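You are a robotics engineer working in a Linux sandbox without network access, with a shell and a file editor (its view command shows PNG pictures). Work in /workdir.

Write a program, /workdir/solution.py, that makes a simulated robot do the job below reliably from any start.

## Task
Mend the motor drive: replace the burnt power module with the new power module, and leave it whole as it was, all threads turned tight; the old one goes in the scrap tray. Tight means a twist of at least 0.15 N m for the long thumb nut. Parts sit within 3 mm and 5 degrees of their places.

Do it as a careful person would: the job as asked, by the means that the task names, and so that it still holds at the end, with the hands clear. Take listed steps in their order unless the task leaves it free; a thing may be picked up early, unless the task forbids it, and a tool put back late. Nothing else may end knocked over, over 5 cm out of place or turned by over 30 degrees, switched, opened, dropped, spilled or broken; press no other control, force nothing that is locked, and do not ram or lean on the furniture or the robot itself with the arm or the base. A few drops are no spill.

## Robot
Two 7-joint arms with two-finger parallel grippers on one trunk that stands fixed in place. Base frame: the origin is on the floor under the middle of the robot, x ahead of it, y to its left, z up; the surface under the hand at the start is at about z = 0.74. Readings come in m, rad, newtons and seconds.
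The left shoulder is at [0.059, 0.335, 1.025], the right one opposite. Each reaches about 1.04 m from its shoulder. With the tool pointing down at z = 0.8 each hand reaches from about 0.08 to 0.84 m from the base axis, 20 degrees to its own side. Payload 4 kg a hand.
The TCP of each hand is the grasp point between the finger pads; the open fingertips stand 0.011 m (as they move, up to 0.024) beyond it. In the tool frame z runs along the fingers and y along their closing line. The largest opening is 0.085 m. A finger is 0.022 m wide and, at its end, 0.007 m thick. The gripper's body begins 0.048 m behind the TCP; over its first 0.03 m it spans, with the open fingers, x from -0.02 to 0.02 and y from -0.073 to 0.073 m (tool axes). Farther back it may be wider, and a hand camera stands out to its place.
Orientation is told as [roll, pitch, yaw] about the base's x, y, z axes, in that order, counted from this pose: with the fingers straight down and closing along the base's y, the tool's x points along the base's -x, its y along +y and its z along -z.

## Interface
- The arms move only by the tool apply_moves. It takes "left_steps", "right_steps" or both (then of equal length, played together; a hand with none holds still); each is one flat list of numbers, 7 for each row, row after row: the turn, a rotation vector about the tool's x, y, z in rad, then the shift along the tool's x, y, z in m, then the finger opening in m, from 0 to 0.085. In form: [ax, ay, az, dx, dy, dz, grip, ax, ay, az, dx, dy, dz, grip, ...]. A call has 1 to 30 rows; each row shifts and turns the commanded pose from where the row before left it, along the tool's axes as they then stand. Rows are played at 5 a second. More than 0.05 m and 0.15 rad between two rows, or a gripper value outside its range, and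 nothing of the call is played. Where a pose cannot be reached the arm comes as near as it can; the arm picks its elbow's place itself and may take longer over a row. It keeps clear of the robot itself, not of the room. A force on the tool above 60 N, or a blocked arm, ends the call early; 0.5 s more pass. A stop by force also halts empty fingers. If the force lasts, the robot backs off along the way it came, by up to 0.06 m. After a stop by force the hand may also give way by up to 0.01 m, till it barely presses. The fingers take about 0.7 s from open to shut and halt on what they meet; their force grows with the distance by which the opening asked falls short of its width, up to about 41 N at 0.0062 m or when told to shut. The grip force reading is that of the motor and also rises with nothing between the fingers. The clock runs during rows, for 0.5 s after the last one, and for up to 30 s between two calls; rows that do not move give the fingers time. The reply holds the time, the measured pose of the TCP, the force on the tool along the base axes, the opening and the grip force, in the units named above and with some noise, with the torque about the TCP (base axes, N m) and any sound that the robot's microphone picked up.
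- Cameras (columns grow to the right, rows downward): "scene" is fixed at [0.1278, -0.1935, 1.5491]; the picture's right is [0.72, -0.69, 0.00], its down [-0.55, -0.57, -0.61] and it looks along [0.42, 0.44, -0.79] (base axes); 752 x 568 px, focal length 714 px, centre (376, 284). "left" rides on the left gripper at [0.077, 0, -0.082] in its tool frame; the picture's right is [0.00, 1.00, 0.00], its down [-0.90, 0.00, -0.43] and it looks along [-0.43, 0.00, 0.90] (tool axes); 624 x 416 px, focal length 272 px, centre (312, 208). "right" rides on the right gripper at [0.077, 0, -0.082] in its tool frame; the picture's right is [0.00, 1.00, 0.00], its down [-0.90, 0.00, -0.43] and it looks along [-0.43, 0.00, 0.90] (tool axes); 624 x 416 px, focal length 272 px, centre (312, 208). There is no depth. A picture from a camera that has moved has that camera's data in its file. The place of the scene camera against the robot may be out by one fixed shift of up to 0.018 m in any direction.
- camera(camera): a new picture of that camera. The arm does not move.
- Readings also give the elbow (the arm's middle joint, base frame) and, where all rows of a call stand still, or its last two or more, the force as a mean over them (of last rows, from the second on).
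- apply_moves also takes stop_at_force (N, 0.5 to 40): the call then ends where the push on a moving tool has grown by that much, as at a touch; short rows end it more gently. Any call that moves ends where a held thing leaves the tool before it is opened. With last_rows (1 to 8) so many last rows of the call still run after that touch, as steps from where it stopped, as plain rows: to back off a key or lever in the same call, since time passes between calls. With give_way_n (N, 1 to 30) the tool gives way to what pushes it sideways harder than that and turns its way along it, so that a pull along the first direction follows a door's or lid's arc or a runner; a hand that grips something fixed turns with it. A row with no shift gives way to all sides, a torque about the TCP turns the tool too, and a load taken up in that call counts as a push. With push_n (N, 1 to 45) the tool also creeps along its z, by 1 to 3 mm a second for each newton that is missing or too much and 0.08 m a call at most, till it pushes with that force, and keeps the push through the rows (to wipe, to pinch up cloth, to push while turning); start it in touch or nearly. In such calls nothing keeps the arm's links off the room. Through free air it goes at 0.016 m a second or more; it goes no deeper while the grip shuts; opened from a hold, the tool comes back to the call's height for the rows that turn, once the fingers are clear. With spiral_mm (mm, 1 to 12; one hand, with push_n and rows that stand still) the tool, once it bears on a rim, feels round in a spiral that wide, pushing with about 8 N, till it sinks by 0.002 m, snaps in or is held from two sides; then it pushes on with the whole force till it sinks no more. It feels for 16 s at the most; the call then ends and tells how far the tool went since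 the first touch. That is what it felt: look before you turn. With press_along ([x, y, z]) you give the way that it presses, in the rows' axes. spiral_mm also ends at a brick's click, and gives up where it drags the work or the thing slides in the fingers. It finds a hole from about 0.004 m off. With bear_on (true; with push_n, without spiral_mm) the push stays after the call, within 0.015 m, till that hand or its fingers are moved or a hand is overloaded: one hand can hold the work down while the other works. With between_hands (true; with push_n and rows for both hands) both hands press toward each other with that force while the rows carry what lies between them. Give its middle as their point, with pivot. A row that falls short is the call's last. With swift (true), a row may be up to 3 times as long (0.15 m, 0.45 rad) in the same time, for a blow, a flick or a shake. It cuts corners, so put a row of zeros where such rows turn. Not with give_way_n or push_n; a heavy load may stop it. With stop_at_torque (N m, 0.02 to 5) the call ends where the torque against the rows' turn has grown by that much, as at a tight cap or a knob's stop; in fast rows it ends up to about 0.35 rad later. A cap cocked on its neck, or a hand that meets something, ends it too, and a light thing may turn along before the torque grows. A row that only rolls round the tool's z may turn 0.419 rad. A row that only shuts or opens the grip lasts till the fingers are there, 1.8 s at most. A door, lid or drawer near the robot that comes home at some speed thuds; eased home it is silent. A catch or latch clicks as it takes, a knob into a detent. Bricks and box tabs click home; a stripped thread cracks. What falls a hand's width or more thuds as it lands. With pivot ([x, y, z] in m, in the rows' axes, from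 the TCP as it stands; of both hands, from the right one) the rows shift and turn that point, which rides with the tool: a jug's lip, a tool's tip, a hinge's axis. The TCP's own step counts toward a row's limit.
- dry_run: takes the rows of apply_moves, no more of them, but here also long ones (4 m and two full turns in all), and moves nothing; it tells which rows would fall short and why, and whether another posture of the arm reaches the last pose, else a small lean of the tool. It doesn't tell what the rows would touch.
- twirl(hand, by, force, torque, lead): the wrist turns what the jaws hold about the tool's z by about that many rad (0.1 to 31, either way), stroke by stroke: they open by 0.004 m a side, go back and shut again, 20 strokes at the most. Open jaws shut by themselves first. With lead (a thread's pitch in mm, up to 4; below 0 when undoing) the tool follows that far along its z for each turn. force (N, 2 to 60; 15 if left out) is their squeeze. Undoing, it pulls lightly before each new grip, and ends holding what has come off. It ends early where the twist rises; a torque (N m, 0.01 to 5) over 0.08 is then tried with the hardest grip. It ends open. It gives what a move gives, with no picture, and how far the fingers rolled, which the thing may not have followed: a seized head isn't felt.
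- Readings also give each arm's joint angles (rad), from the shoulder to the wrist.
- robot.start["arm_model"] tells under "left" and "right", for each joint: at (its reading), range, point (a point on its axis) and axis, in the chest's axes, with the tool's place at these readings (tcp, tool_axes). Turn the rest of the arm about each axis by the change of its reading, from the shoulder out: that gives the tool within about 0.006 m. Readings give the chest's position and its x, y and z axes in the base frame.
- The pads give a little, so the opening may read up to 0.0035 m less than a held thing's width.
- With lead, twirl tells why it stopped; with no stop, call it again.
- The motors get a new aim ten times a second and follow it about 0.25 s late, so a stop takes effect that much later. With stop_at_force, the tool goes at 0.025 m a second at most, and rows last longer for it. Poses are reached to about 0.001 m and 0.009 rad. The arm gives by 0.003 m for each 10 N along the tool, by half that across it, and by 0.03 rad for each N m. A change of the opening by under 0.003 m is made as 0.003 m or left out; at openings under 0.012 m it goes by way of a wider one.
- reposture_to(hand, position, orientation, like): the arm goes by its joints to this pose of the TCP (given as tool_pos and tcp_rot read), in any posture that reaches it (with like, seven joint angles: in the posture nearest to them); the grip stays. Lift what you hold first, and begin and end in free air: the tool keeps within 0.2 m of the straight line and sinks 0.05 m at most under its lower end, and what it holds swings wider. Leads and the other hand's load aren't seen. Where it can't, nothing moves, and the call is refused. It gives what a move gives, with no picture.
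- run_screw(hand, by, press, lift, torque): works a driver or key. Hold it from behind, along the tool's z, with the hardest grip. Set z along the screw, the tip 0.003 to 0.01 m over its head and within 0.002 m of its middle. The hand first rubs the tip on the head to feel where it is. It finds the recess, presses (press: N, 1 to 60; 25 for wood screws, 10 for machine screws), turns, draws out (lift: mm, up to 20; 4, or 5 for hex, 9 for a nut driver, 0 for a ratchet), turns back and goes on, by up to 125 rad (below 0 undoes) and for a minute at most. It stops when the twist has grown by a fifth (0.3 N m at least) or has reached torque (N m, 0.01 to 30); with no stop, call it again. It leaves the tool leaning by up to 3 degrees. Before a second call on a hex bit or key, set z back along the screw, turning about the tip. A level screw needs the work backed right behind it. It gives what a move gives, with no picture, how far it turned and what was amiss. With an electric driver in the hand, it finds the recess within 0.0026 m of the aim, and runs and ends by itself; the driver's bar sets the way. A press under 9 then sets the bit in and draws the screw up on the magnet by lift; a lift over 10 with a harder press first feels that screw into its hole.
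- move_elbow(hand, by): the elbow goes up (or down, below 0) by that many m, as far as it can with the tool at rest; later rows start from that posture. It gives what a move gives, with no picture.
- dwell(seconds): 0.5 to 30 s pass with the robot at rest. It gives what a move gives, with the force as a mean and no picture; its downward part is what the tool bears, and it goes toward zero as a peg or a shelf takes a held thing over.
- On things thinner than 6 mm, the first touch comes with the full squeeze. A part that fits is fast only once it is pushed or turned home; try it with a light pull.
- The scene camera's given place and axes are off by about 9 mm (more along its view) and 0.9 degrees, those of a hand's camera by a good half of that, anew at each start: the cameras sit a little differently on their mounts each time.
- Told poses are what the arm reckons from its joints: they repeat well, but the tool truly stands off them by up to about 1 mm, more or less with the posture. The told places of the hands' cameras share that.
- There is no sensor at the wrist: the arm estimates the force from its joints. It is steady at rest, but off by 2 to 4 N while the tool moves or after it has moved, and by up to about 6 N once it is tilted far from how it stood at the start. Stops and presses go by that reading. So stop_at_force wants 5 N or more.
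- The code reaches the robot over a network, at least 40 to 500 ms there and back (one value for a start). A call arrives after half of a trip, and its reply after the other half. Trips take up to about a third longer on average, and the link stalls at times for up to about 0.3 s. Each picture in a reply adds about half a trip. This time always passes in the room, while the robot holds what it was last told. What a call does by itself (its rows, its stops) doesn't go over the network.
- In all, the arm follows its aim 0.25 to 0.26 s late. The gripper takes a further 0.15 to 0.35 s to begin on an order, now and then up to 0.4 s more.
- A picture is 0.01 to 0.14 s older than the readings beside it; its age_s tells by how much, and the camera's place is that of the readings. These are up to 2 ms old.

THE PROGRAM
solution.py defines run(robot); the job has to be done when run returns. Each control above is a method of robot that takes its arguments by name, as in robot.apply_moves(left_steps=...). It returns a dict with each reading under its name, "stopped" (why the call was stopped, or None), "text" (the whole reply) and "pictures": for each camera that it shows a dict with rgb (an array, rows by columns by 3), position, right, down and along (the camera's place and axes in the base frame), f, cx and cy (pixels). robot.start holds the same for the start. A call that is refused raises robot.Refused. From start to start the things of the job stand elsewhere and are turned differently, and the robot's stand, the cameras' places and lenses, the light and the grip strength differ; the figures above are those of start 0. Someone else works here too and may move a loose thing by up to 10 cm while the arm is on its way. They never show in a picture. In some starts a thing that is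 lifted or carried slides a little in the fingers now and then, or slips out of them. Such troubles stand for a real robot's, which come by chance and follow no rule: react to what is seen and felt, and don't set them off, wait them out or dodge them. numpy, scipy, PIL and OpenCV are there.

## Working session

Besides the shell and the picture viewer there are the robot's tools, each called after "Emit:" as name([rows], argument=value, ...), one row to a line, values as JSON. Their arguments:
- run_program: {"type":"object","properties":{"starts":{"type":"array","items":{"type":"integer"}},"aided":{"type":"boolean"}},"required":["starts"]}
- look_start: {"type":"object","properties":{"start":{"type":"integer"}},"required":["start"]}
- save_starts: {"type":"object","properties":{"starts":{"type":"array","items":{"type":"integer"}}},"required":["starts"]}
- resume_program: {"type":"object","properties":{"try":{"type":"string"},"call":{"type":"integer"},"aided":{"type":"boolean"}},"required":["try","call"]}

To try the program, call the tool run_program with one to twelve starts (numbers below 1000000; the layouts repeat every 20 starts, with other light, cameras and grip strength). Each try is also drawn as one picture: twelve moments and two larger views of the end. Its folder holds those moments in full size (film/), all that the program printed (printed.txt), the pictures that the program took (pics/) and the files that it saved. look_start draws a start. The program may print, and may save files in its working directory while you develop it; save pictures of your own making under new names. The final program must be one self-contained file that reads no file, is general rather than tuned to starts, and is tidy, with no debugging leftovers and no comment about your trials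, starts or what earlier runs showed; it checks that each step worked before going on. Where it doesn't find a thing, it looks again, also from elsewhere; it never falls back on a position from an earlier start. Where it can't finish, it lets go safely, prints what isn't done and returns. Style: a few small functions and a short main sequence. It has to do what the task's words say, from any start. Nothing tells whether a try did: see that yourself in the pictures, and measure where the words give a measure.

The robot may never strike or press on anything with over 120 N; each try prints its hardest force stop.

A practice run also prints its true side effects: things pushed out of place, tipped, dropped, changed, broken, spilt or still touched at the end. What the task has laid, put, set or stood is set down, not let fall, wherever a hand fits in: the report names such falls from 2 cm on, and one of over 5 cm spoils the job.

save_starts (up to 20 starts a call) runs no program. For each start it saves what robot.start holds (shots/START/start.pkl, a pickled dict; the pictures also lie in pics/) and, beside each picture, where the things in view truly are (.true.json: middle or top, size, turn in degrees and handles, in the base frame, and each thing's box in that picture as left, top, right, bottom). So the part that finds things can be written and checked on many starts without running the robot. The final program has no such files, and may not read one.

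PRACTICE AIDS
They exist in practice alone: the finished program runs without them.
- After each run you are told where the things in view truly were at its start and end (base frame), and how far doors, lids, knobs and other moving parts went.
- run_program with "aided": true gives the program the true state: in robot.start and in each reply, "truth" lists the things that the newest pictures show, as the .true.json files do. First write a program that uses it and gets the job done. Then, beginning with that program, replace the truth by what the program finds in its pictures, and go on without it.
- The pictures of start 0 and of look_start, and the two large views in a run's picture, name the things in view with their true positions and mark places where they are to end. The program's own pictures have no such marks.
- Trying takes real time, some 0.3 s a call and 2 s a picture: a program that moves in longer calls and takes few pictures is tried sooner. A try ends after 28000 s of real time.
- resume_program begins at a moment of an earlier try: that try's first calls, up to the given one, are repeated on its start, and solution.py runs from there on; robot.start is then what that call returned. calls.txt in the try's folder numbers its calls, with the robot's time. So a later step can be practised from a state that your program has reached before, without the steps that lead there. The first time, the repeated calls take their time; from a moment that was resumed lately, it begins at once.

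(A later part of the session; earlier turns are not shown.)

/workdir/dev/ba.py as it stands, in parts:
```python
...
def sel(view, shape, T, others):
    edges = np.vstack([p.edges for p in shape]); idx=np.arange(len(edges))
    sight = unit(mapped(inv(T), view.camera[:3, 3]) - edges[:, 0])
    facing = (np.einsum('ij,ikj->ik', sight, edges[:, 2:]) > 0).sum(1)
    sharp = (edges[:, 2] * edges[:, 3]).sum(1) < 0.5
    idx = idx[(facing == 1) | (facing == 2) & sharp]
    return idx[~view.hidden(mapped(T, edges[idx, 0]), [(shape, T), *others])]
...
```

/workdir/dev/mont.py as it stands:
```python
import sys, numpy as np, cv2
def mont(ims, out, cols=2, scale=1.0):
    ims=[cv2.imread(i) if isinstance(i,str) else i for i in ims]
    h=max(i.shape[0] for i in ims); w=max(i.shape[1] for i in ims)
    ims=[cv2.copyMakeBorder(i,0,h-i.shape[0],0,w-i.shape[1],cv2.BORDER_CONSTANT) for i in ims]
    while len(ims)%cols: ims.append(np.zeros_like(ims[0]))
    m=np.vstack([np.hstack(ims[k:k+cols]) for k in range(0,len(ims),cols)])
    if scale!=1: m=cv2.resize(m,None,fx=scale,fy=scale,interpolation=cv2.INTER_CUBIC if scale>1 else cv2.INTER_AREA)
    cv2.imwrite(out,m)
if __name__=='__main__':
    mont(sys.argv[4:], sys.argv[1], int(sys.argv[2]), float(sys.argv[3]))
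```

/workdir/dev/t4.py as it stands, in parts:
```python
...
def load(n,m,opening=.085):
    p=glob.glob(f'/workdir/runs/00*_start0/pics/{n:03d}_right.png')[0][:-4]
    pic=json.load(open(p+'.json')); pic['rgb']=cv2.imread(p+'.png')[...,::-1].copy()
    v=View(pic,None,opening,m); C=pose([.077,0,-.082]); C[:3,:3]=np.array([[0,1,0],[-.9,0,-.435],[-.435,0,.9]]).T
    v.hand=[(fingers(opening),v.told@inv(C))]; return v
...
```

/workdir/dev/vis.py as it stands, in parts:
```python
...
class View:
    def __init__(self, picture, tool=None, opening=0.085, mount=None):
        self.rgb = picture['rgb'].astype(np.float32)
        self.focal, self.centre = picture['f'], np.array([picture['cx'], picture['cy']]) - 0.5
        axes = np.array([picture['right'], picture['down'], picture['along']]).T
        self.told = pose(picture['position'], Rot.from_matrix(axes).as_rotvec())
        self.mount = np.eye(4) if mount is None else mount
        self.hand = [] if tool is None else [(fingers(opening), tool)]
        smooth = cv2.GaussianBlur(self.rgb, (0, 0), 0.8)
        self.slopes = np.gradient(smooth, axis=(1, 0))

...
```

View /workdir/tmp/a.png

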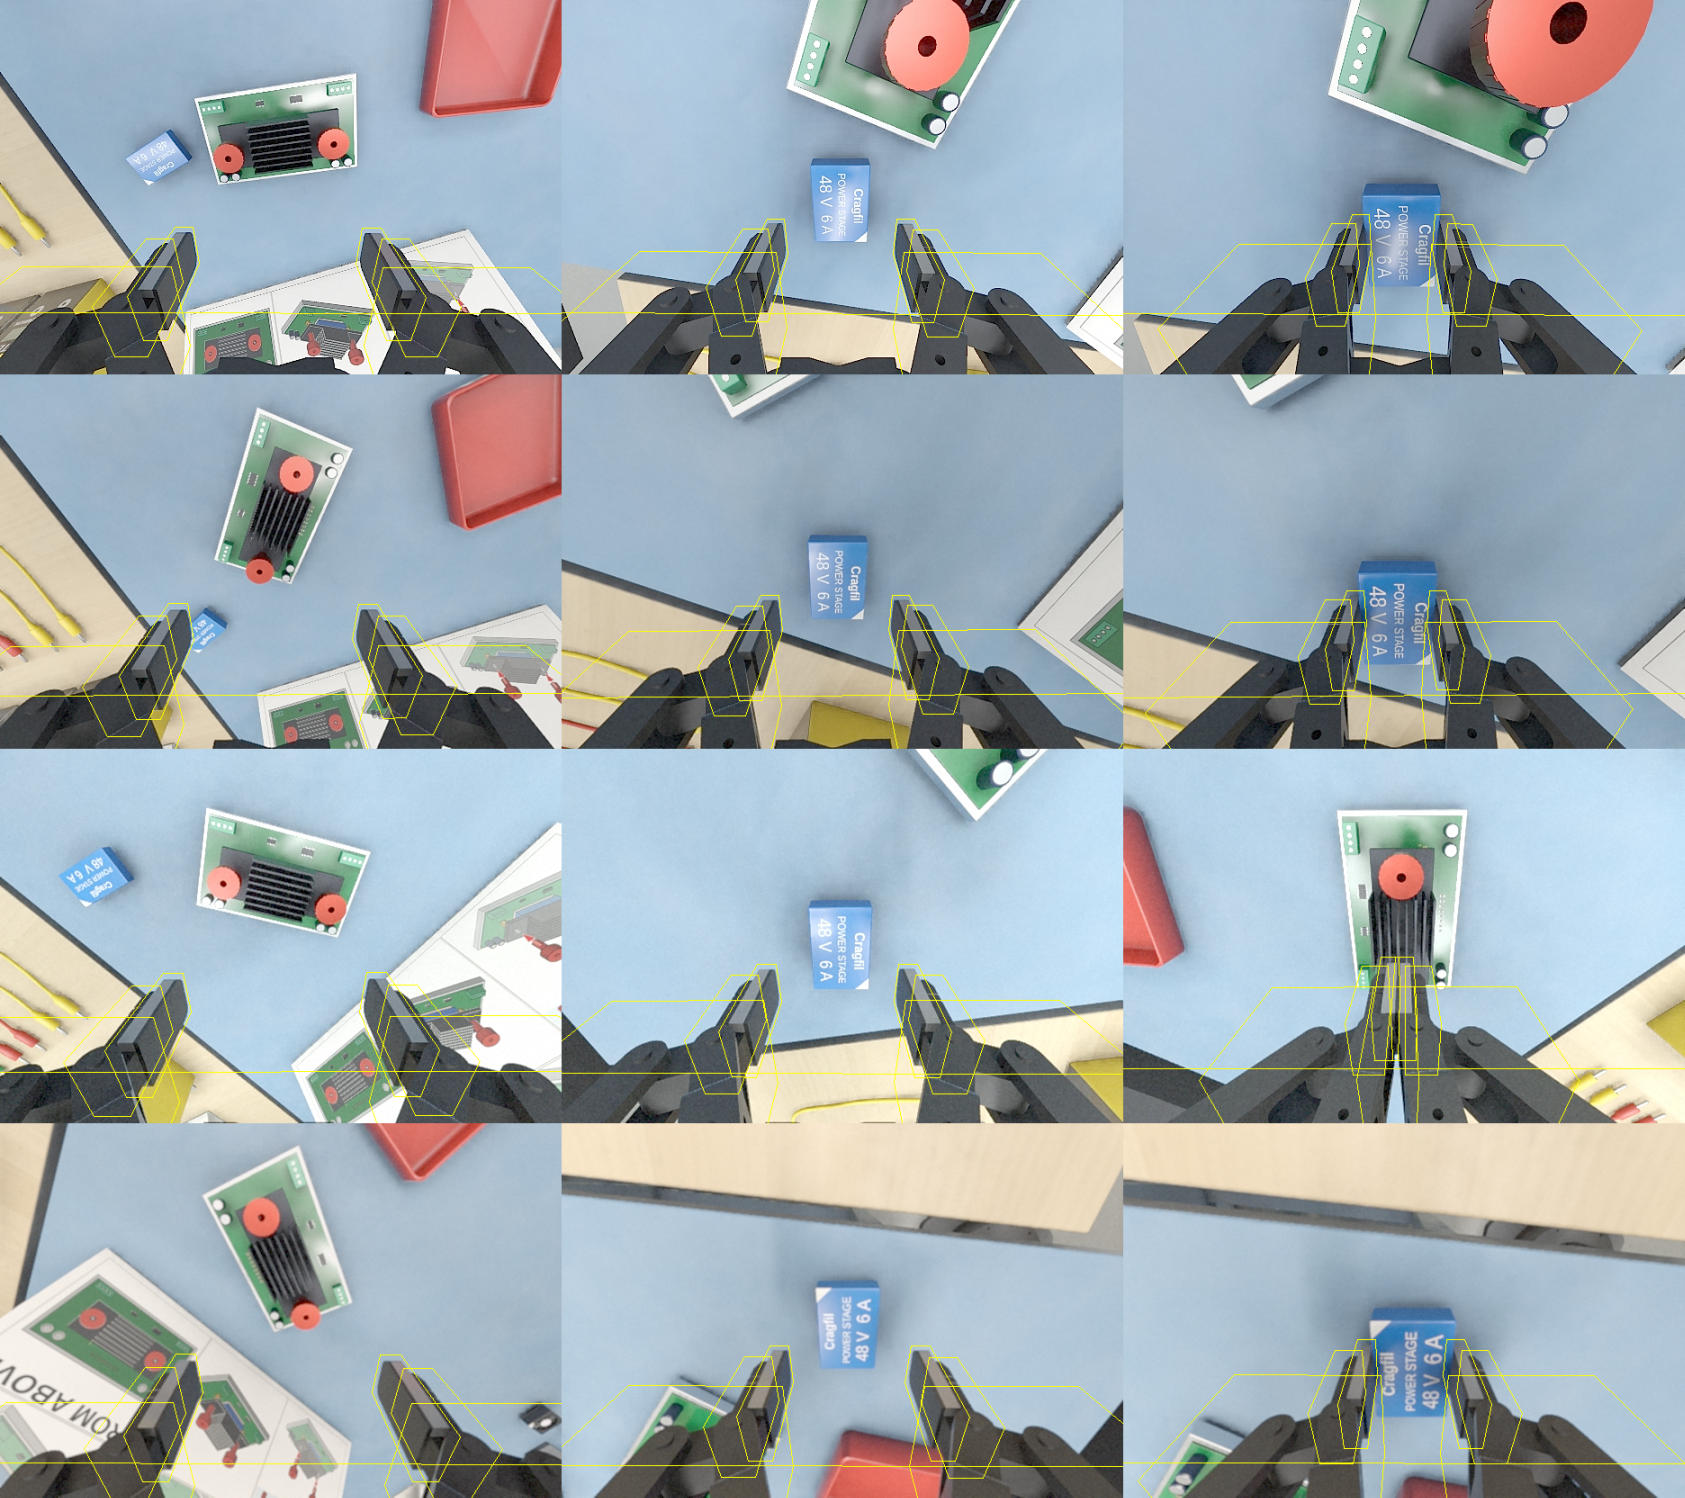

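```bash
cd /workdir/dev; cat > t6.py <<'EOF'
import numpy as np, cv2, pickle, glob
from mont import mont
np.set_printoptions(precision=2,suppress=True)
def colours(rgb):
    level = np.log(cv2.blur(rgb, (3, 3)) + 8.0)
    r, g, b = level.transpose(2, 0, 1)
    bluish = (b - r > 0.2) & (b - r < 0.8) & (b > g) & (g > r) & (b > 4.3)
    ref=np.median(level[bluish], axis=0)
    r, g, b = (level - ref).transpose(2, 0, 1)
    dark = np.maximum(np.maximum(r,g),b) < -0.65
    return ref,dict(bench=(abs(r - b) < 0.2) & (abs(g - (r + b) / 2) < 0.05) & (abs(g+0.15) < 0.55),
        red=(r - g > 0.85), green=(g - (r + b) / 2 > 0.25)&(g>r), blue=(b - r > 0.3)&(b-g>0.15)&(b>-1.0), black=dark&(r-b<0.65), brown=(r-b>0.65)&(r-g<0.85)&(r>g)&(g<-.4))
pal=dict(bench=(200,170,140),black=(0,0,0),brown=(0,120,200),green=(0,200,0),blue=(255,0,0),red=(0,0,255))
def paint(rgb):
    ref,c=colours(rgb); im=np.full_like(rgb,255)
    for k in pal: im[c[k]]=pal[k]
    return ref,np.hstack([rgb[...,::-1],im])
ims=[]
for s in range(20):
    st=pickle.load(open(f'../shots/{s}/start.pkl','rb'))
    for side in ('left','right'):
        ref,im=paint(st['pictures'][side]['rgb']); print(s,side,np.exp(ref)-8,(ref[2]-ref[0]).round(2),end=' | ')
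        if side=='right' and s in (1,4,5,15,17,18): ims.append(im)
    print()
for f in ('005_start0/pics/104','005_start0/pics/083','006_start0/pics/142'): ims.append(paint(cv2.imread(f'../runs/{f}_right.png')[...,::-1].copy())[1])
for s,tag in ((1,'cal'),(1,'mod low'),(4,'held'),(8,'nut'),(9,'mod')):
    L=pickle.load(open(f'/workdir/runs/010_start{s}/log.pkl','rb')); ims.append(paint([e for e in L if e['tag']==tag][-1]['pic']['rgb'])[1])
mont(ims,'../tmp/a.png',2,.68)
EOF
python t6.py
```

```text
0 left [161. 206. 252.] 0.43 | 0 right [124. 167. 206.] 0.48 | 
1 left [112. 147. 178.] 0.44 | 1 right [128. 162. 197.] 0.41 | 
2 left [102. 134. 166.] 0.46 | 2 right [106. 140. 173.] 0.46 | 
3 left [132. 158. 182.] 0.31 | 3 right [108. 142. 175.] 0.46 | 
4 left [ 72.  98. 113.] 0.41 | 4 right [ 88. 116. 133.] 0.38 | 
5 left [ 74. 106. 131.] 0.53 | 5 right [ 90. 130. 156.] 0.51 | 
6 left [116. 156. 194.] 0.49 | 6 right [110. 155. 191.] 0.52 | 
7 left [ 89. 117. 148.] 0.48 | 7 right [ 98. 128. 155.] 0.43 | 
8 left [144. 186. 217.] 0.39 | 8 right [127. 168. 202.] 0.44 | 
9 left [124. 153. 179.] 0.35 | 9 right [117. 152. 180.] 0.41 | 
10 left [111. 146. 182.] 0.47 | 10 right [107. 140. 172.] 0.45 | 
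11 left [116. 152. 182.] 0.43 | 11 right [112. 146. 176.] 0.43 | 
12 left [115. 151. 180.] 0.42 | 12 right [108. 140. 171.] 0.43 | 
13 left [ 86. 117. 148.] 0.51 | 13 right [107. 150. 194.] 0.56 | 
14 left [111. 148. 183.] 0.47 | 14 right [108. 142. 174.] 0.45 | 
15 left [ 98. 140. 173.] 0.54 | 15 right [144. 193. 231.] 0.45 | 
16 left [135. 162. 182.] 0.28 | 16 right [132. 170. 194.] 0.37 | 
17 left [ 88. 114. 136.] 0.41 | 17 right [108. 146. 177.] 0.47 | 
18 left [ 92. 110. 127.] 0.3 | 18 right [103. 143. 176.] 0.51 | 
19 left [116. 146. 175.] 0.39 | 19 right [107. 139. 167.] 0.42 | 
```

View /workdir/tmp/a.png

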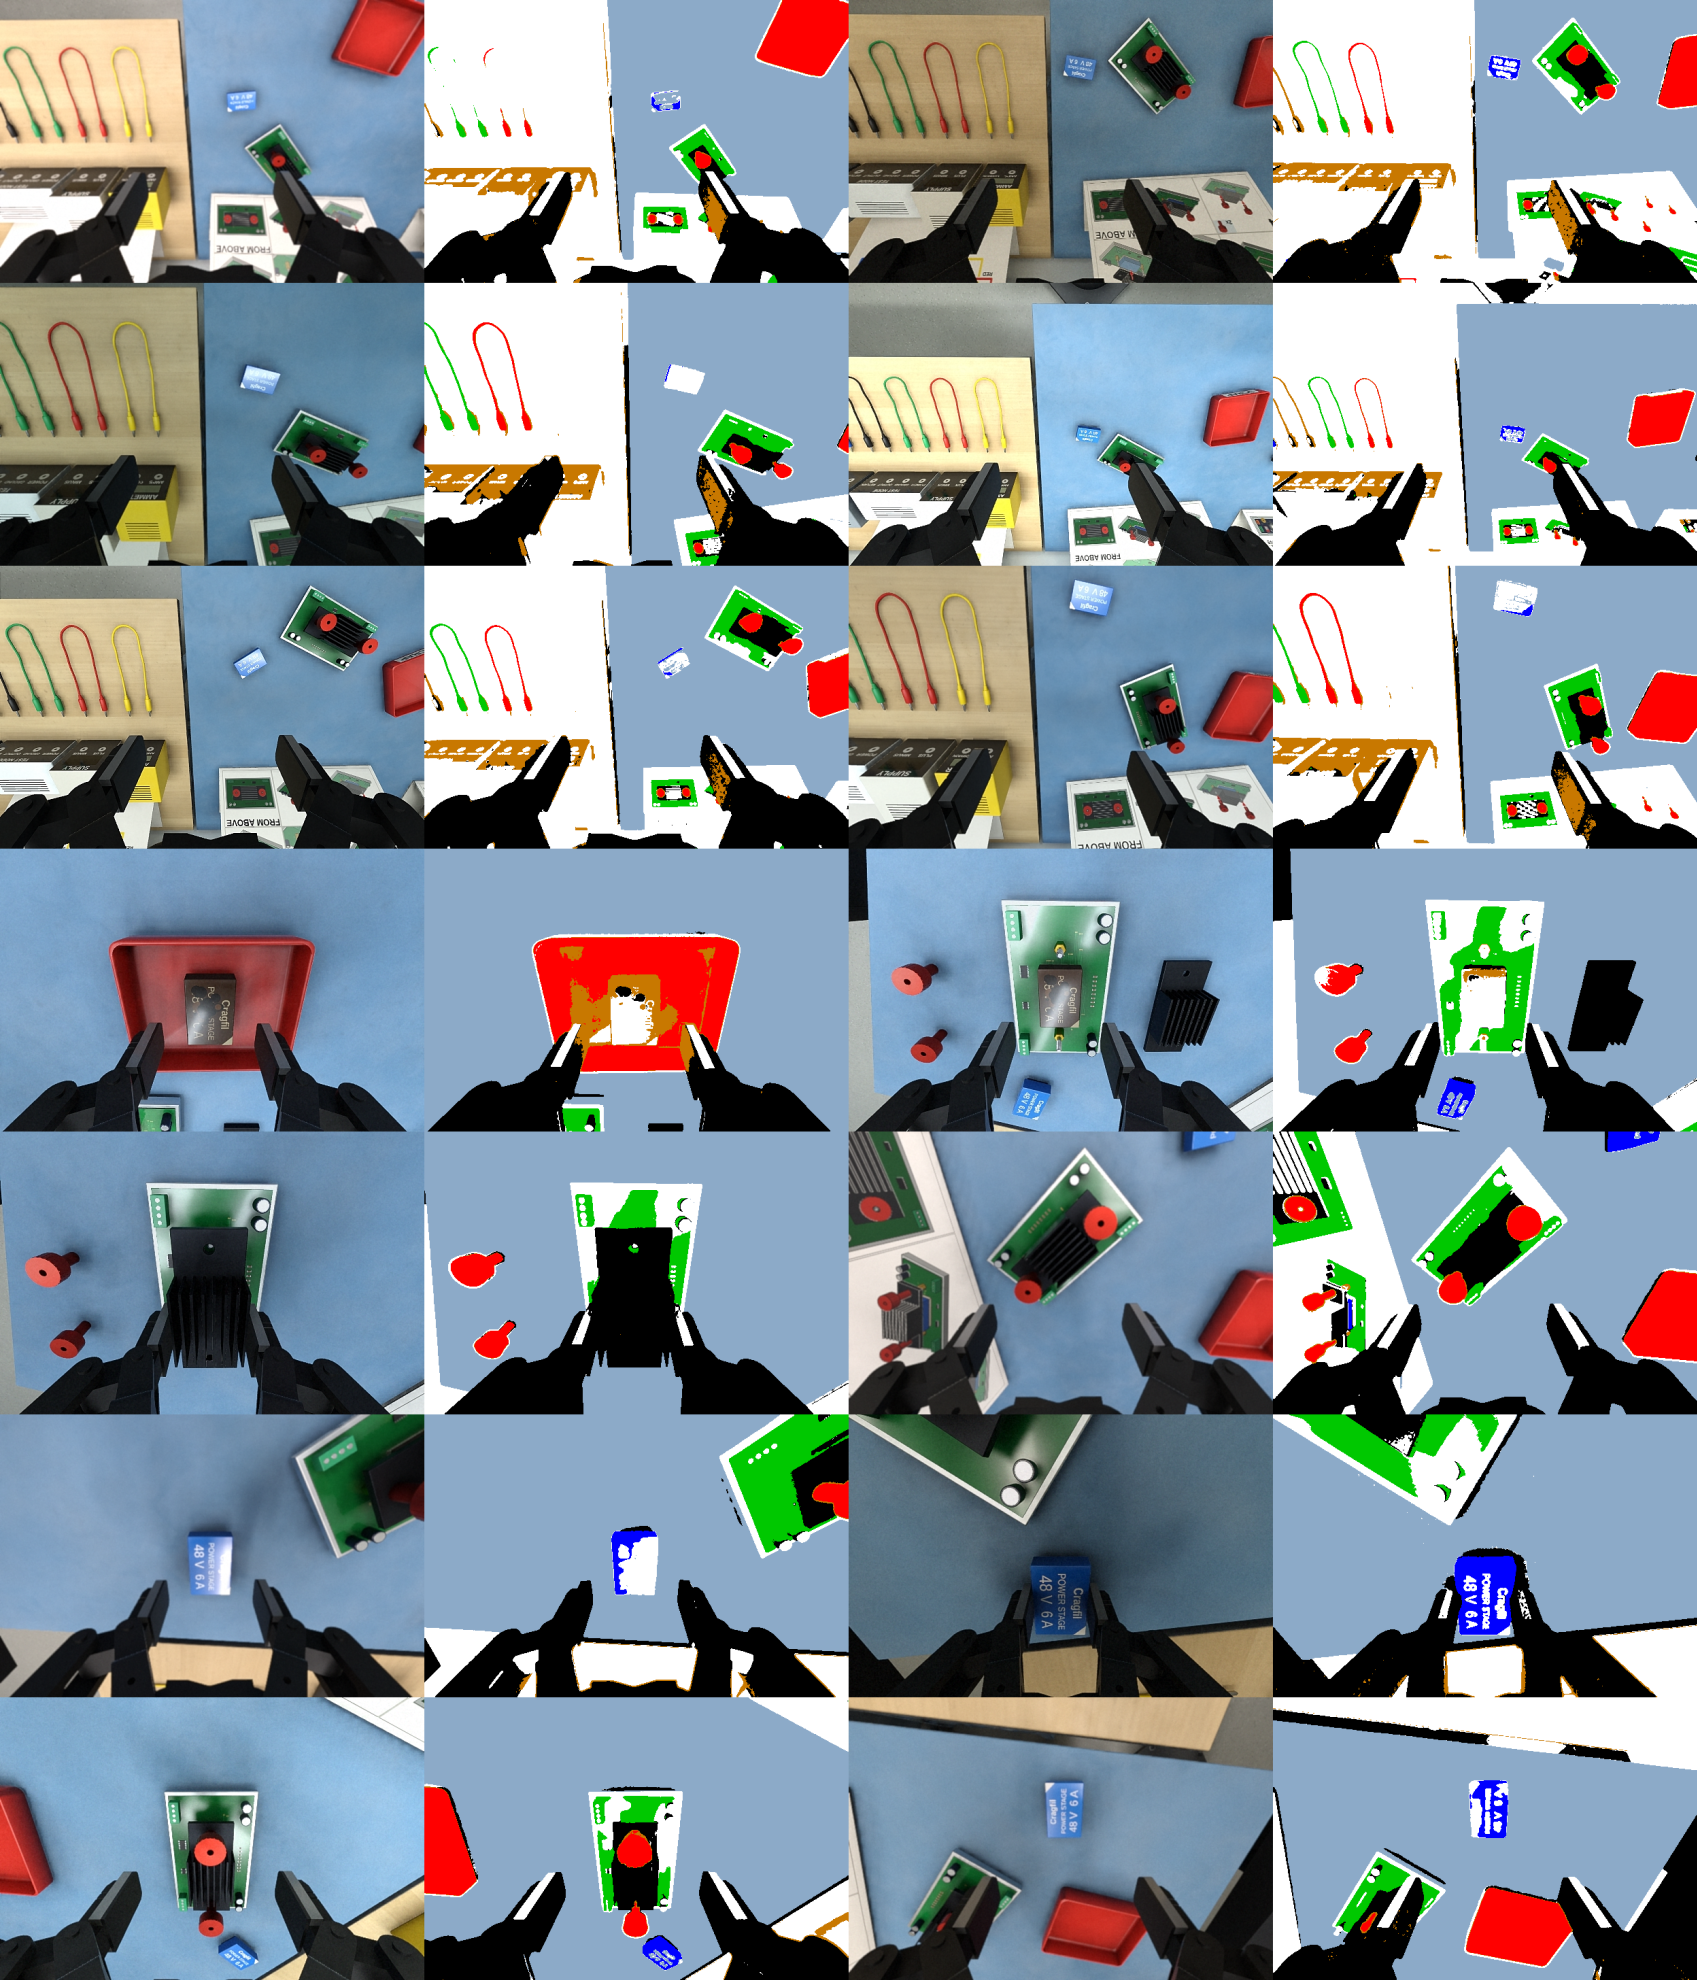

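```bash
cd /workdir; cp solution.py dev/gather.py; mkdir -p src; cat > src/a_shapes.py <<'EOF'
"""Replace the burnt power module of the motor drive with the new one.

Things are found by their colours, then placed exactly by fitting models of their edges to the
pictures of the hand cameras. Poses are 4 x 4 matrices in metres; shapes are given in millimetres.
A thing's frame lies in the middle of its foot. A hand's frame lies in its TCP, with z up the
fingers, y along their closing line and the camera towards -x.
"""
import cv2
import numpy as np
from numpy.linalg import inv, norm
from scipy.ndimage import distance_transform_edt
from scipy.spatial.distance import cdist
from scipy.spatial.transform import Rotation

MM = 0.001
BENCH = 0.74
REACH = 0.69
TRAVEL_HEIGHT = 0.87
THREAD_PITCH_MM = 0.8
TIGHT_TORQUE = 0.25


class Mishap(Exception):
    """A step went wrong and may be tried again."""


class Failure(Exception):
    """The job cannot be finished."""


# ---------------------------------------------------------------- geometry

def pose(shift=(0, 0, 0), turn=(0, 0, 0)):
    T = np.eye(4)
    T[:3, :3], T[:3, 3] = Rotation.from_rotvec(turn).as_matrix(), shift
    return T


def level(point, yaw=0.0):
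    return pose(point, (0, 0, yaw))


def raised(T, by):
    return pose((0, 0, by)) @ T


def mapped(T, points):
    return np.asarray(points) @ T[:3, :3].T + T[:3, 3]


def turn_of(T):
    return Rotation.from_matrix(T[:3, :3]).as_rotvec()


def heading(T):
    return np.arctan2(-T[0, 1], T[1, 1])


def tilt(T):
    return np.arccos(np.clip(T[2, 2], -1, 1))


def distance(A, B):
    return norm(A[:3, 3] - B[:3, 3])


def wrap(angle):
    return (angle + np.pi) % (2 * np.pi) - np.pi


def unit(v):
    return v / (norm(v, axis=-1, keepdims=True) + 1e-12)


class Prism:
    """A convex solid. Each row of edges is a point, a direction and the two faces' normals."""

    def __init__(self, outline, low, high):
        outline = np.array(outline, float) * MM
        rings = [np.c_[outline, np.full(len(outline), z * MM)] for z in (low, high)]
        sides = unit(np.cross(np.roll(rings[0], -1, 0) - rings[0], (0, 0, 1)))
        self.corners = np.vstack(rings)
        self.normals = np.vstack([sides, (0, 0, -1), (0, 0, 1)])
        self.offsets = (self.corners @ self.normals.T).max(0)
        lines = [(*self.corners[i::len(outline)], sides[i - 1], sides[i]) for i in range(len(outline))]
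        lines += [(ring[i - 1], ring[i], sides[i - 1], cap)
                  for ring, cap in zip(rings, self.normals[-2:]) for i in range(len(outline))]
        self.edges = np.array([(point, unit(b - a), *faces) for a, b, *faces in lines for point
                               in np.linspace(a, b, 2 * round(norm(b - a) / (3 * MM)) + 1)[1::2]])

    def blocks(self, eye, points):
        """Which of the points it hides from the eye."""
        rate = (points - eye) @ self.normals.T + 1e-12
        crossing = (self.offsets - 0.2 * MM - self.normals @ eye) / rate
        enter, leave = np.where(rate < 0, crossing, 0).max(1), np.where(rate > 0, crossing, 1).min(1)
        return enter < np.minimum(leave, 1)


def box(length, width, low, high, x=0, y=0):
    corners = np.array([(1, 1), (-1, 1), (-1, -1), (1, -1)]) * (length, width) / 2
    return Prism(corners + (x, y), low, high)


def rod(diameter, low, high, x=0, y=0):
    angles = np.linspace(0, 2 * np.pi, max(8, round(diameter * 1.5)), endpoint=False)
    return Prism(np.c_[np.cos(angles), np.sin(angles)] * diameter / 2 + (x, y), low, high)


def hand_shape(opening):
    half = opening / 2 / MM
    tip = 2500 * (opening - 0.011) ** 2 - 24.3
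    return [box(50, 150, 62, 110)] + [part for side in (1, -1) for part in (
        box(23, 9, tip - 1, tip + 40, y=side * (half + 3.5)),
        box(26, 12, tip + 10, tip + 45, y=side * (half + 10)),
        box(38, 44, tip + 40, tip + 80, y=side * (half + 22)))]


def points_of(bodies):
    """Points along all the edges of these (shape, pose) pairs."""
    return np.vstack([mapped(T, prism.edges[:, 0]) for shape, T in bodies for prism in shape])


BOARD = [box(159, 95, 2, 12), box(152, 88, 12, 13.4), box(54, 34, 13.4, 18.8), box(51, 31, 18.8, 18.9),
         *[rod(8.5, 13.4, 26.6, x, 35) for x in (-66, -53, 53, 66)],
         *[box(21.6, 9.6, 13.4, 24.6, x, -37) for x in (-61, 61)],
         *[part for x in (-44, 44) for part in (rod(9, 13.4, 29.2, x), rod(4.8, 29.2, 47, x))]]
MODULE = [box(57.5, 36.3, 5, 17.8), Prism([(28.9, 18.3), (19.8, 18.3), (28.9, 9.2)], 17.8, 17.9),
          Prism([(24.5, 6.5), (17, 14), (-24.5, 14), (-24.5, -14), (24.5, -14)], 0, 5)]
COOLER = [box(112, 44, 0, 4.7), box(53.5, 44, 4.7, 27.2), *[rod(6.3, 4.7, 4.8, x) for x in (-44, 44)]]
NUT = [rod(10.5, 0, 22.5), rod(25.2, 22.5, 33.8), rod(5.3, 33.8, 33.9)]
TRAY = [box(110, 130, 2, 27)]

SOCKET = pose((0, 0, 14.7 * MM))
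COOLER_SEAT = pose((0, 0, 33.6 * MM))
STUDS = [pose((x * MM, 0, 38.8 * MM)) for x in (-44, 44)]
THREAD_LENGTH = 5 * MM


EOF
cat > src/b_vision.py <<'EOF'
# ---------------------------------------------------------------- vision

def colour_masks(rgb):
    """Sorts the pixels by their colour against that of the blue bench."""
    levels = np.log(cv2.blur(rgb, (3, 3)) + 8)
    r, g, b = levels.transpose(2, 0, 1)
    bluish = (b - r > 0.2) & (b - r < 0.8) & (b > g) & (g > r) & (b >= min(4.3, np.median(b)))
    r, g, b = (levels - np.median(levels[bluish] if bluish.any() else levels[0], 0)).transpose(2, 0, 1)
    warm, green = r - b, g - (r + b) / 2
    masks = dict(bench=(abs(warm) < 0.2) & (abs(green) < 0.05) & (g > -0.9) & (g < 0.4),
                 red=r - g > 0.7, green=(green > 0.15) & (g > r),
                 blue=(b > -1) & ((warm < -0.25) | (warm < 0.25) & (green < -0.05)))
    masks["brown"] = ~np.any(list(masks.values()), 0)
    masks["black"] = masks["brown"] & (np.maximum(r, g) < -0.5)
    return masks


def hull(pixels):
    return cv2.convexHull(np.float32(pixels))[:, 0]


def centroid(polygon):
    moments = cv2.moments(polygon)
    return np.array([moments["m10"], moments["m01"]]) / (moments["m00"] + 1e-9)


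def overlap(one, other):
    common = cv2.intersectConvexConvex(one, other)[0]
    return common / (cv2.contourArea(one) + cv2.contourArea(other) - common)


class View:
    """A picture from a hand's camera; mount is the correction to the camera's told pose."""

    def __init__(self, picture, hand, mount):
        self.rgb = picture["rgb"].astype(np.float32)
        self.focal, self.centre = picture["f"], np.array([picture["cx"], picture["cy"]]) - 0.5
        self.told, self.hand, self.mount = camera_pose(picture), hand, mount
        self.masks = colour_masks(self.rgb)
        self.slopes = np.gradient(cv2.GaussianBlur(self.rgb, (0, 0), 0.8), axis=(1, 0))

    @property
    def camera(self):
        return self.told @ self.mount

    def pixels(self, points, nudge=np.eye(4)):
        local = mapped(inv(self.camera @ nudge), points)
        return self.centre + self.focal * local[..., :2] / np.maximum(local[..., 2:], 0.01)

    def point_at(self, pixel, height):
        ray = self.camera[:3, :3] @ np.r_[pixel - self.centre, self.focal]
        return self.camera[:3, 3] + ray * (height - self.camera[2, 3]) / min(ray[2], -1)

    def sample(self, image, points):
        """The image's values where the points show; 0 outside the picture."""
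        pixels = np.float32(self.pixels(points)).reshape(len(points), -1, 2)
        return cv2.remap(np.float32(image), pixels, None, cv2.INTER_LINEAR).reshape(points.shape[:-1])

    def silhouette(self, bodies):
        mask = np.zeros(self.rgb.shape[:2], np.uint8)
        for shape, T in bodies:
            for prism in shape:
                cv2.fillConvexPoly(mask, np.int32(hull(self.pixels(mapped(T, prism.corners))).round()), 1)
        return mask > 0

    def hidden(self, points, bodies):
        pixels = self.pixels(points)
        hidden = ((pixels < 2) | (pixels > np.array(self.rgb.shape[1::-1]) - 3)).any(1)
        for shape, T in [*bodies, self.hand]:
            eye, local = mapped(inv(T), self.camera[:3, 3]), mapped(inv(T), points)
            hidden |= np.any([prism.blocks(eye, local) for prism in shape], 0)
        return hidden

    def edges(self, bodies, others):
        """Points on the bodies' visible edges, and the edges' normals in the picture."""
        pairs = []
        for shape, T in bodies:
            edges = np.vstack([prism.edges for prism in shape])
            sight = mapped(inv(T), self.camera[:3, 3]) - edges[:, 0]
            facing = (np.einsum("ij,ikj->ik", sight, edges[:, 2:]) > 0).sum(1)
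            sharp = (edges[:, 2] * edges[:, 3]).sum(1) < 0.5
            edges = edges[(facing == 1) | (facing == 2) & sharp]
            pairs.append(mapped(T, [edges[:, 0], edges[:, 0] + MM * edges[:, 1]]))
        pairs = np.hstack(pairs)
        points, ahead = pairs[:, ~self.hidden(pairs[0], [*bodies, *others])]
        return points, unit(self.pixels(ahead) - self.pixels(points))[:, ::-1] * (1, -1)

    def matches(self, pixels, normals, blur):
        """How far along each normal the picture has an edge, and how sure that is (0 to 1)."""
        steps = np.arange(-3 * blur - 1, 3 * blur + 1.1, 0.5)
        grid = np.float32(pixels[:, None] + steps[:, None] * normals[:, None])
        gx, gy = (cv2.remap(slope, grid, None, cv2.INTER_CUBIC) for slope in self.slopes)
        nx, ny = normals.T[:, :, None, None]
        across, along = norm(gx * nx + gy * ny, axis=2), norm(gx * ny - gy * nx, axis=2)
        before, here, after = across[:, :-2], across[:, 1:-1], across[:, 2:]
        strength = (here - along[:, 1:-1] - 2).clip(0) * (here > before) * (here >= after)
        offsets = steps[1:-1] + ((after - before) / (2 * here - before - after + 1e-6)).clip(-1, 1) / 4
        weights = strength / (strength + 8) * np.exp(-0.5 * (offsets / blur) ** 2)
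        total = weights.sum(1)
        return (weights * offsets).sum(1) / (total + 1e-9), total / (total + 0.3)


def camera_pose(picture):
    axes = np.transpose([picture["right"], picture["down"], picture["along"]])
    return pose(picture["position"], Rotation.from_matrix(axes).as_rotvec())


def fit(bodies, views, spread, others=(), axes=np.eye(4), blur=6.0, slack=(0,) * 6):
    """The motion that lays the bodies' edges on those in the views, and the share that then match.

    spread tells how far they may shift along and turn about the axes; slack tells the same for
    the camera's mount, which is corrected in place.
    """
    frame = pose(points_of(bodies).mean(0), turn_of(axes))
    scale, x, support = np.r_[spread, slack], np.zeros(12), 0.0
    seen = [(view, *view.edges(bodies, others)) for view in views]

    def motion(x):
        return frame @ pose(x[:3] * scale[:3], x[3:6] * scale[3:6]) @ inv(frame)

    def nudge(x):
        return pose(x[6:9] * scale[6:9], x[9:] * scale[9:])

    for width in np.geomspace(blur, 0.7, 14):
        A, b, sure = np.eye(12), -x, []
        for view, points, normals in (entry for entry in seen if len(entry[1])):
            pixels = view.pixels(mapped(motion(x), points), nudge(x))
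            offsets, weights = view.matches(pixels, normals, width)
            J = np.zeros((12, len(points)))
            for i in np.flatnonzero(scale):
                y = x + 0.01 * np.eye(12)[i]
                J[i] = 100 * ((view.pixels(mapped(motion(y), points), nudge(y)) - pixels) * normals).sum(1)
            A, b = A + (J * weights) @ J.T / width ** 2, b + J @ (weights * offsets) / width ** 2
            sure += list(weights)
        x = x + np.linalg.solve(A, b) * (1.5 if width > 1 else 1)
        support = sum(sure) / (len(sure) + 10)
    views[0].mount[:] = views[0].mount @ nudge(x)
    return motion(x), support


def blobs(view, colour, covered):
    """The outlines of the patches of this colour, and of the things on the bench that have some."""
    for mask in (view.masks[colour], ~view.masks["bench"]):
        mask = cv2.morphologyEx(np.uint8(mask & ~covered), cv2.MORPH_OPEN, np.ones((2, 2)))
        mask = cv2.morphologyEx(mask, cv2.MORPH_CLOSE, np.ones((5, 5)))
        count, labels, stats, _ = cv2.connectedComponentsWithStats(mask)
        for label in range(1, count):
            if stats[label, cv2.CC_STAT_AREA] > 100 and view.masks[colour][labels == label].mean() > 0.1:
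                yield hull(np.argwhere(labels == label)[:, ::-1])


def pose_in_blob(view, corners, attitude, blob):
    """Stands the corners on the bench so that they show in the blob; gives the overlap and pose."""
    points = mapped(attitude, corners)
    shift = np.array([0, 0, BENCH - points[:, 2].min()])
    middle = points.mean(0) + shift
    aim = view.point_at(centroid(blob), middle[2])
    shift += aim - middle
    shift += aim - view.point_at(centroid(hull(view.pixels(points + shift))), middle[2])
    return overlap(hull(view.pixels(points + shift)), blob), pose(shift) @ attitude


EOF
cat > dev/t7.py <<'EOF'
import sys,pickle,glob,json,time; sys.path.insert(0,'/workdir/dev')
exec(open('/workdir/src/a_shapes.py').read()+open('/workdir/src/b_vision.py').read())
from mont import mont
np.set_printoptions(precision=2, suppress=True, linewidth=180)
FL=pose(turn=(0,np.pi,0))
def log_view(e,m): return View(e['pic'],(hand_shape(e['width']),pose(e['p'],Rotation.from_matrix(e['R']).as_rotvec())@FL),m)
def truth(e,name): return [t for t in e['truth'] if t['name']==name]
def true_pose(t): return level([*t['centre'][:2], t['foot_top_z'][0]], np.radians(t['yaw']))
def whole(T): return [(BOARD,T),(MODULE,T@SOCKET),(COOLER,T@COOLER_SEAT)]+[(NUT,T@s) for s in STUDS]
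PLANE=(.005,.005,0,0,0,.05)
if __name__=='__main__':
  _,bposes,mounts=pickle.load(open('/workdir/tmp/ba1.pkl','rb'))
  for s in range(1,11):
    L=pickle.load(open(f'/workdir/runs/010_start{s}/log.pkl','rb')); m=np.eye(4); t=time.time()
    V=[log_view(e,m) for e in L if e['tag'] in ('cal','tilt')]; T=true_pose(truth(L[0],'motor drive base')[0]); T[2,3]=.74
    for blur in (12,4):
        M,q=fit(whole(T),V,PLANE,blur=blur,slack=[.004]*3+[.008]*3); T=M@T
    print(s,'cal',round(q,2),(inv(mounts[s])@m)[:3,3]*1e3,np.degrees(turn_of(inv(mounts[s])@m)),(T-bposes[s])[:3,3]*1e3,round(time.time()-t,1))
    out=[]
    for e in L:
        v=log_view(e,m)
        if e['tag'] in('far','cal','tilt','nut','carried'):
            M,q=fit(whole(T)[:1],[v],PLANE,whole(T)[1:]); F=T@level((0,0,0),np.pi); _,q2=fit(whole(F)[:1],[v],PLANE,whole(F)[1:])
            out.append(f"{e['tag']} {q:.2f}/{q2:.2f} {(M@T-T)[:2,3]*1e3}")
        if e['tag'] in('held','carried','back') and s not in (1,8):
            t=truth(e,'new power module')[0]; H=v.hand[1]; T0=true_pose(t)
            M,q=fit([(MODULE,T0)],[v],(.003,.001,.005,0,.03,.01),axes=H); d=inv(H)@M@T0
            print('     hand',e['tag'],round(q,2),d[:3,3]*1e3,np.degrees(turn_of(d if d[0,0]>0 else d@level((0,0,0),np.pi))),'dz',((M@T0-T0)[2,3]*1e3).round(1))
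    print('   ',' | '.join(out))
EOF
python dev/t7.py
```

```text
1 cal 0.58 [ 0.33  0.09 -0.42] [ 0.02 -0.07 -0.04] [-0.01  0.    0.  ] 1.6
    far 0.61/0.57 [-0.24 -0.16] | cal 0.63/0.56 [-0.12 -0.28] | cal 0.67/0.54 [0.23 0.11] | cal 0.64/0.51 [-0.26  0.03] | tilt 0.65/0.54 [-0.07 -0.05] | nut 0.64/0.52 [ 0.13 -0.06] | nut 0.60/0.51 [ 0.1  -0.15] | carried 0.66/0.56 [-0.09 -0.01]
2 cal 0.64 [-0.07  0.32 -0.32] [ 0.08  0.03 -0.09] [0.04 0.   0.  ] 2.1
     hand held 0.59 [ -0.57  -0.15 -29.63] [0.17 0.34 0.29] dz 0.6
     hand carried 0.61 [ -1.16  -0.28 -29.  ] [-0.12  0.97  0.29] dz 1.4
     hand back 0.59 [ -1.07  -0.22 -29.27] [-0.    0.54  0.16] dz 1.3
    far 0.69/0.60 [-0.19  0.08] | cal 0.66/0.58 [-0.08 -0.02] | cal 0.68/0.54 [-0.01  0.03] | cal 0.68/0.53 [-0.04  0.  ] | tilt 0.68/0.53 [-0.1  -0.12] | nut 0.68/0.54 [-0.2  -0.04] | nut 0.65/0.53 [-0.01  0.01] | carried 0.66/0.57 [-0.1  -0.08]
3 cal 0.61 [-0.06  0.26 -0.28] [ 0.07  0.03 -0.13] [ 0.02 -0.06  0.  ] 1.7
    far 0.67/0.60 [ 0.02 -0.02] | cal 0.65/0.55 [ 0.15 -0.01] | cal 0.66/0.49 [-0.05 -0.02] | cal 0.67/0.53 [-0.09  0.03] | tilt 0.66/0.51 [ 0.17 -0.21] | nut 0.62/0.51 [-0.25  0.02] | nut 0.62/0.47 [-0.06  0.26]
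4 cal 0.61 [ 0.3   0.22 -0.42] [ 0.05 -0.1   0.23] [0.01 0.06 0.  ] 1.3
     hand held 0.58 [ -0.27  -0.55 -29.25] [ 0.23  0.06 -0.2 ] dz 1.0
     hand carried 0.53 [ -0.7   -0.44 -32.49] [-0.12  1.09 -0.41] dz 1.9
     hand back 0.57 [  0.14  -0.48 -33.58] [ 0.06 -0.18 -0.25] dz 0.3
    far 0.67/0.59 [-0.09  0.  ] | cal 0.65/0.56 [-0.05 -0.03] | cal 0.69/0.55 [ 0.   -0.02] | cal 0.67/0.53 [-0.03  0.01] | tilt 0.68/0.57 [-0.    0.03] | nut 0.67/0.53 [ 0.09 -0.19] | nut 0.63/0.52 [-0.35  0.13] | carried 0.65/0.58 [-0.18  0.  ]
5 cal 0.61 [-0.38  0.13 -0.45] [ 0.05  0.14 -0.34] [ 0.08 -0.12  0.  ] 1.3
     hand held 0.57 [ -0.73   0.32 -28.77] [ 0.11  0.24 -0.  ] dz 0.8
     hand carried 0.54 [ -0.97   0.03 -28.41] [ 0.11  0.54 -0.05] dz 1.1
     hand back 0.58 [ -0.9    0.11 -29.07] [0.23 0.2  0.  ] dz 0.9
    far 0.66/0.59 [-0.33  0.1 ] | cal 0.67/0.57 [-0.09  0.06] | cal 0.66/0.54 [-0.06 -0.1 ] | cal 0.68/0.53 [0.09 0.02] | tilt 0.68/0.53 [-0.07 -0.07] | nut 0.66/0.52 [-0.4   0.64] | nut 0.63/0.52 [0.1 0. ] | carried 0.63/0.52 [-0.14  0.38]
6 cal 0.59 [ 0.02  0.13 -0.39] [ 0.05  0.02 -0.15] [ 0.04 -0.11  0.  ] 1.3
     hand held 0.57 [ -0.32  -0.37 -28.93] [-0.11 -0.04  0.05] dz 0.6
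     hand carried 0.57 [ -0.56  -0.22 -33.27] [ 0.   -0.81  0.07] dz 1.0
     hand back 0.58 [ -0.33  -0.58 -33.75] [ 0.   -1.    0.03] dz 1.6
    far 0.66/0.54 [-0.25  0.14] | cal 0.66/0.54 [-0.17  0.06] | cal 0.65/0.54 [-0.   -0.06] | cal 0.65/0.53 [ 0.23 -0.24] | tilt 0.68/0.57 [-0.18 -0.16] | nut 0.67/0.51 [-0.35  0.29] | nut 0.61/0.52 [0.05 0.28] | carried 0.63/0.54 [-0.04  0.31]
7 cal 0.62 [ 0.1   0.24 -0.38] [ 0.06 -0.03  0.02] [-0.03 -0.    0.  ] 1.4
     hand held 0.58 [ -0.08   0.39 -28.73] [ 0.11 -0.23 -0.27] dz 0.6
     hand carried 0.62 [ -0.65   0.12 -28.3 ] [-0.    0.27 -0.13] dz 1.3
     hand back 0.59 [  0.23   0.17 -32.43] [-0.11 -0.22 -0.03] dz 0.8
    far 0.67/0.56 [-0.18  0.02] | cal 0.67/0.54 [0.04 0.05] | cal 0.67/0.57 [-0.18  0.01] | cal 0.66/0.55 [ 0.08 -0.17] | tilt 0.69/0.57 [ 0.01 -0.04] | nut 0.67/0.52 [-0.06  0.02] | nut 0.63/0.52 [-0.04 -0.07] | carried 0.65/0.57 [0.09 0.  ]
8 cal 0.63 [-0.27  0.11 -0.37] [ 0.03  0.12 -0.3 ] [ 0.01 -0.05  0.  ] 1.9
    far 0.67/0.59 [-0.07 -0.02] | cal 0.67/0.57 [-0.04 -0.12] | cal 0.67/0.52 [0.12 0.04] | cal 0.66/0.53 [-0.09  0.08] | tilt 0.66/0.54 [0.09 0.04] | nut 0.67/0.51 [-0.14  0.34] | nut 0.63/0.52 [ 0.24 -0.24] | carried 0.68/0.55 [-0.09  0.03]
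9 cal 0.58 [ 0.28  0.06 -0.28] [ 0.01 -0.09  0.16] [-0.04 -0.03  0.  ] 2.3
     hand held 0.58 [  0.01   0.14 -29.62] [0.11 0.18 0.08] dz 0.9
     hand carried 0.6 [ -0.38   0.17 -29.23] [-0.11  0.06  0.11] dz 0.6
     hand back 0.57 [ -0.05  -0.17 -30.03] [0.   0.02 0.1 ] dz 0.2
    far 0.63/0.52 [-0.02  0.19] | cal 0.64/0.51 [ 0.04 -0.06] | cal 0.63/0.51 [-0.17 -0.03] | cal 0.62/0.52 [0.04 0.09] | tilt 0.63/0.53 [ 0.07 -0.04] | nut 0.59/0.50 [0.26 0.06] | nut 0.65/0.50 [-0.09  0.29] | carried 0.61/0.53 [-0.01  0.23]
10 cal 0.62 [-0.24  0.15 -0.34] [ 0.05  0.07 -0.15] [-0.05  0.04  0.  ] 2.3
     hand held 0.59 [  1.09  -0.18 -31.82] [-0.11  0.02  0.4 ] dz -0.1
     hand carried 0.6 [  0.11  -0.41 -32.71] [-0.17  1.01  0.09] dz 1.6
     hand back 0.6 [  1.23   0.14 -33.53] [0.   0.71 0.53] dz 0.4
    far 0.68/0.56 [-0.03 -0.4 ] | cal 0.66/0.54 [-0.02 -0.14] | cal 0.67/0.56 [-0.01  0.1 ] | cal 0.69/0.54 [0.06 0.08] | tilt 0.67/0.54 [-0.14  0.05] | nut 0.63/0.51 [-0.13 -0.09] | nut 0.65/0.51 [ 0.19 -0.26] | carried 0.63/0.51 [-0.   -0.07]
```

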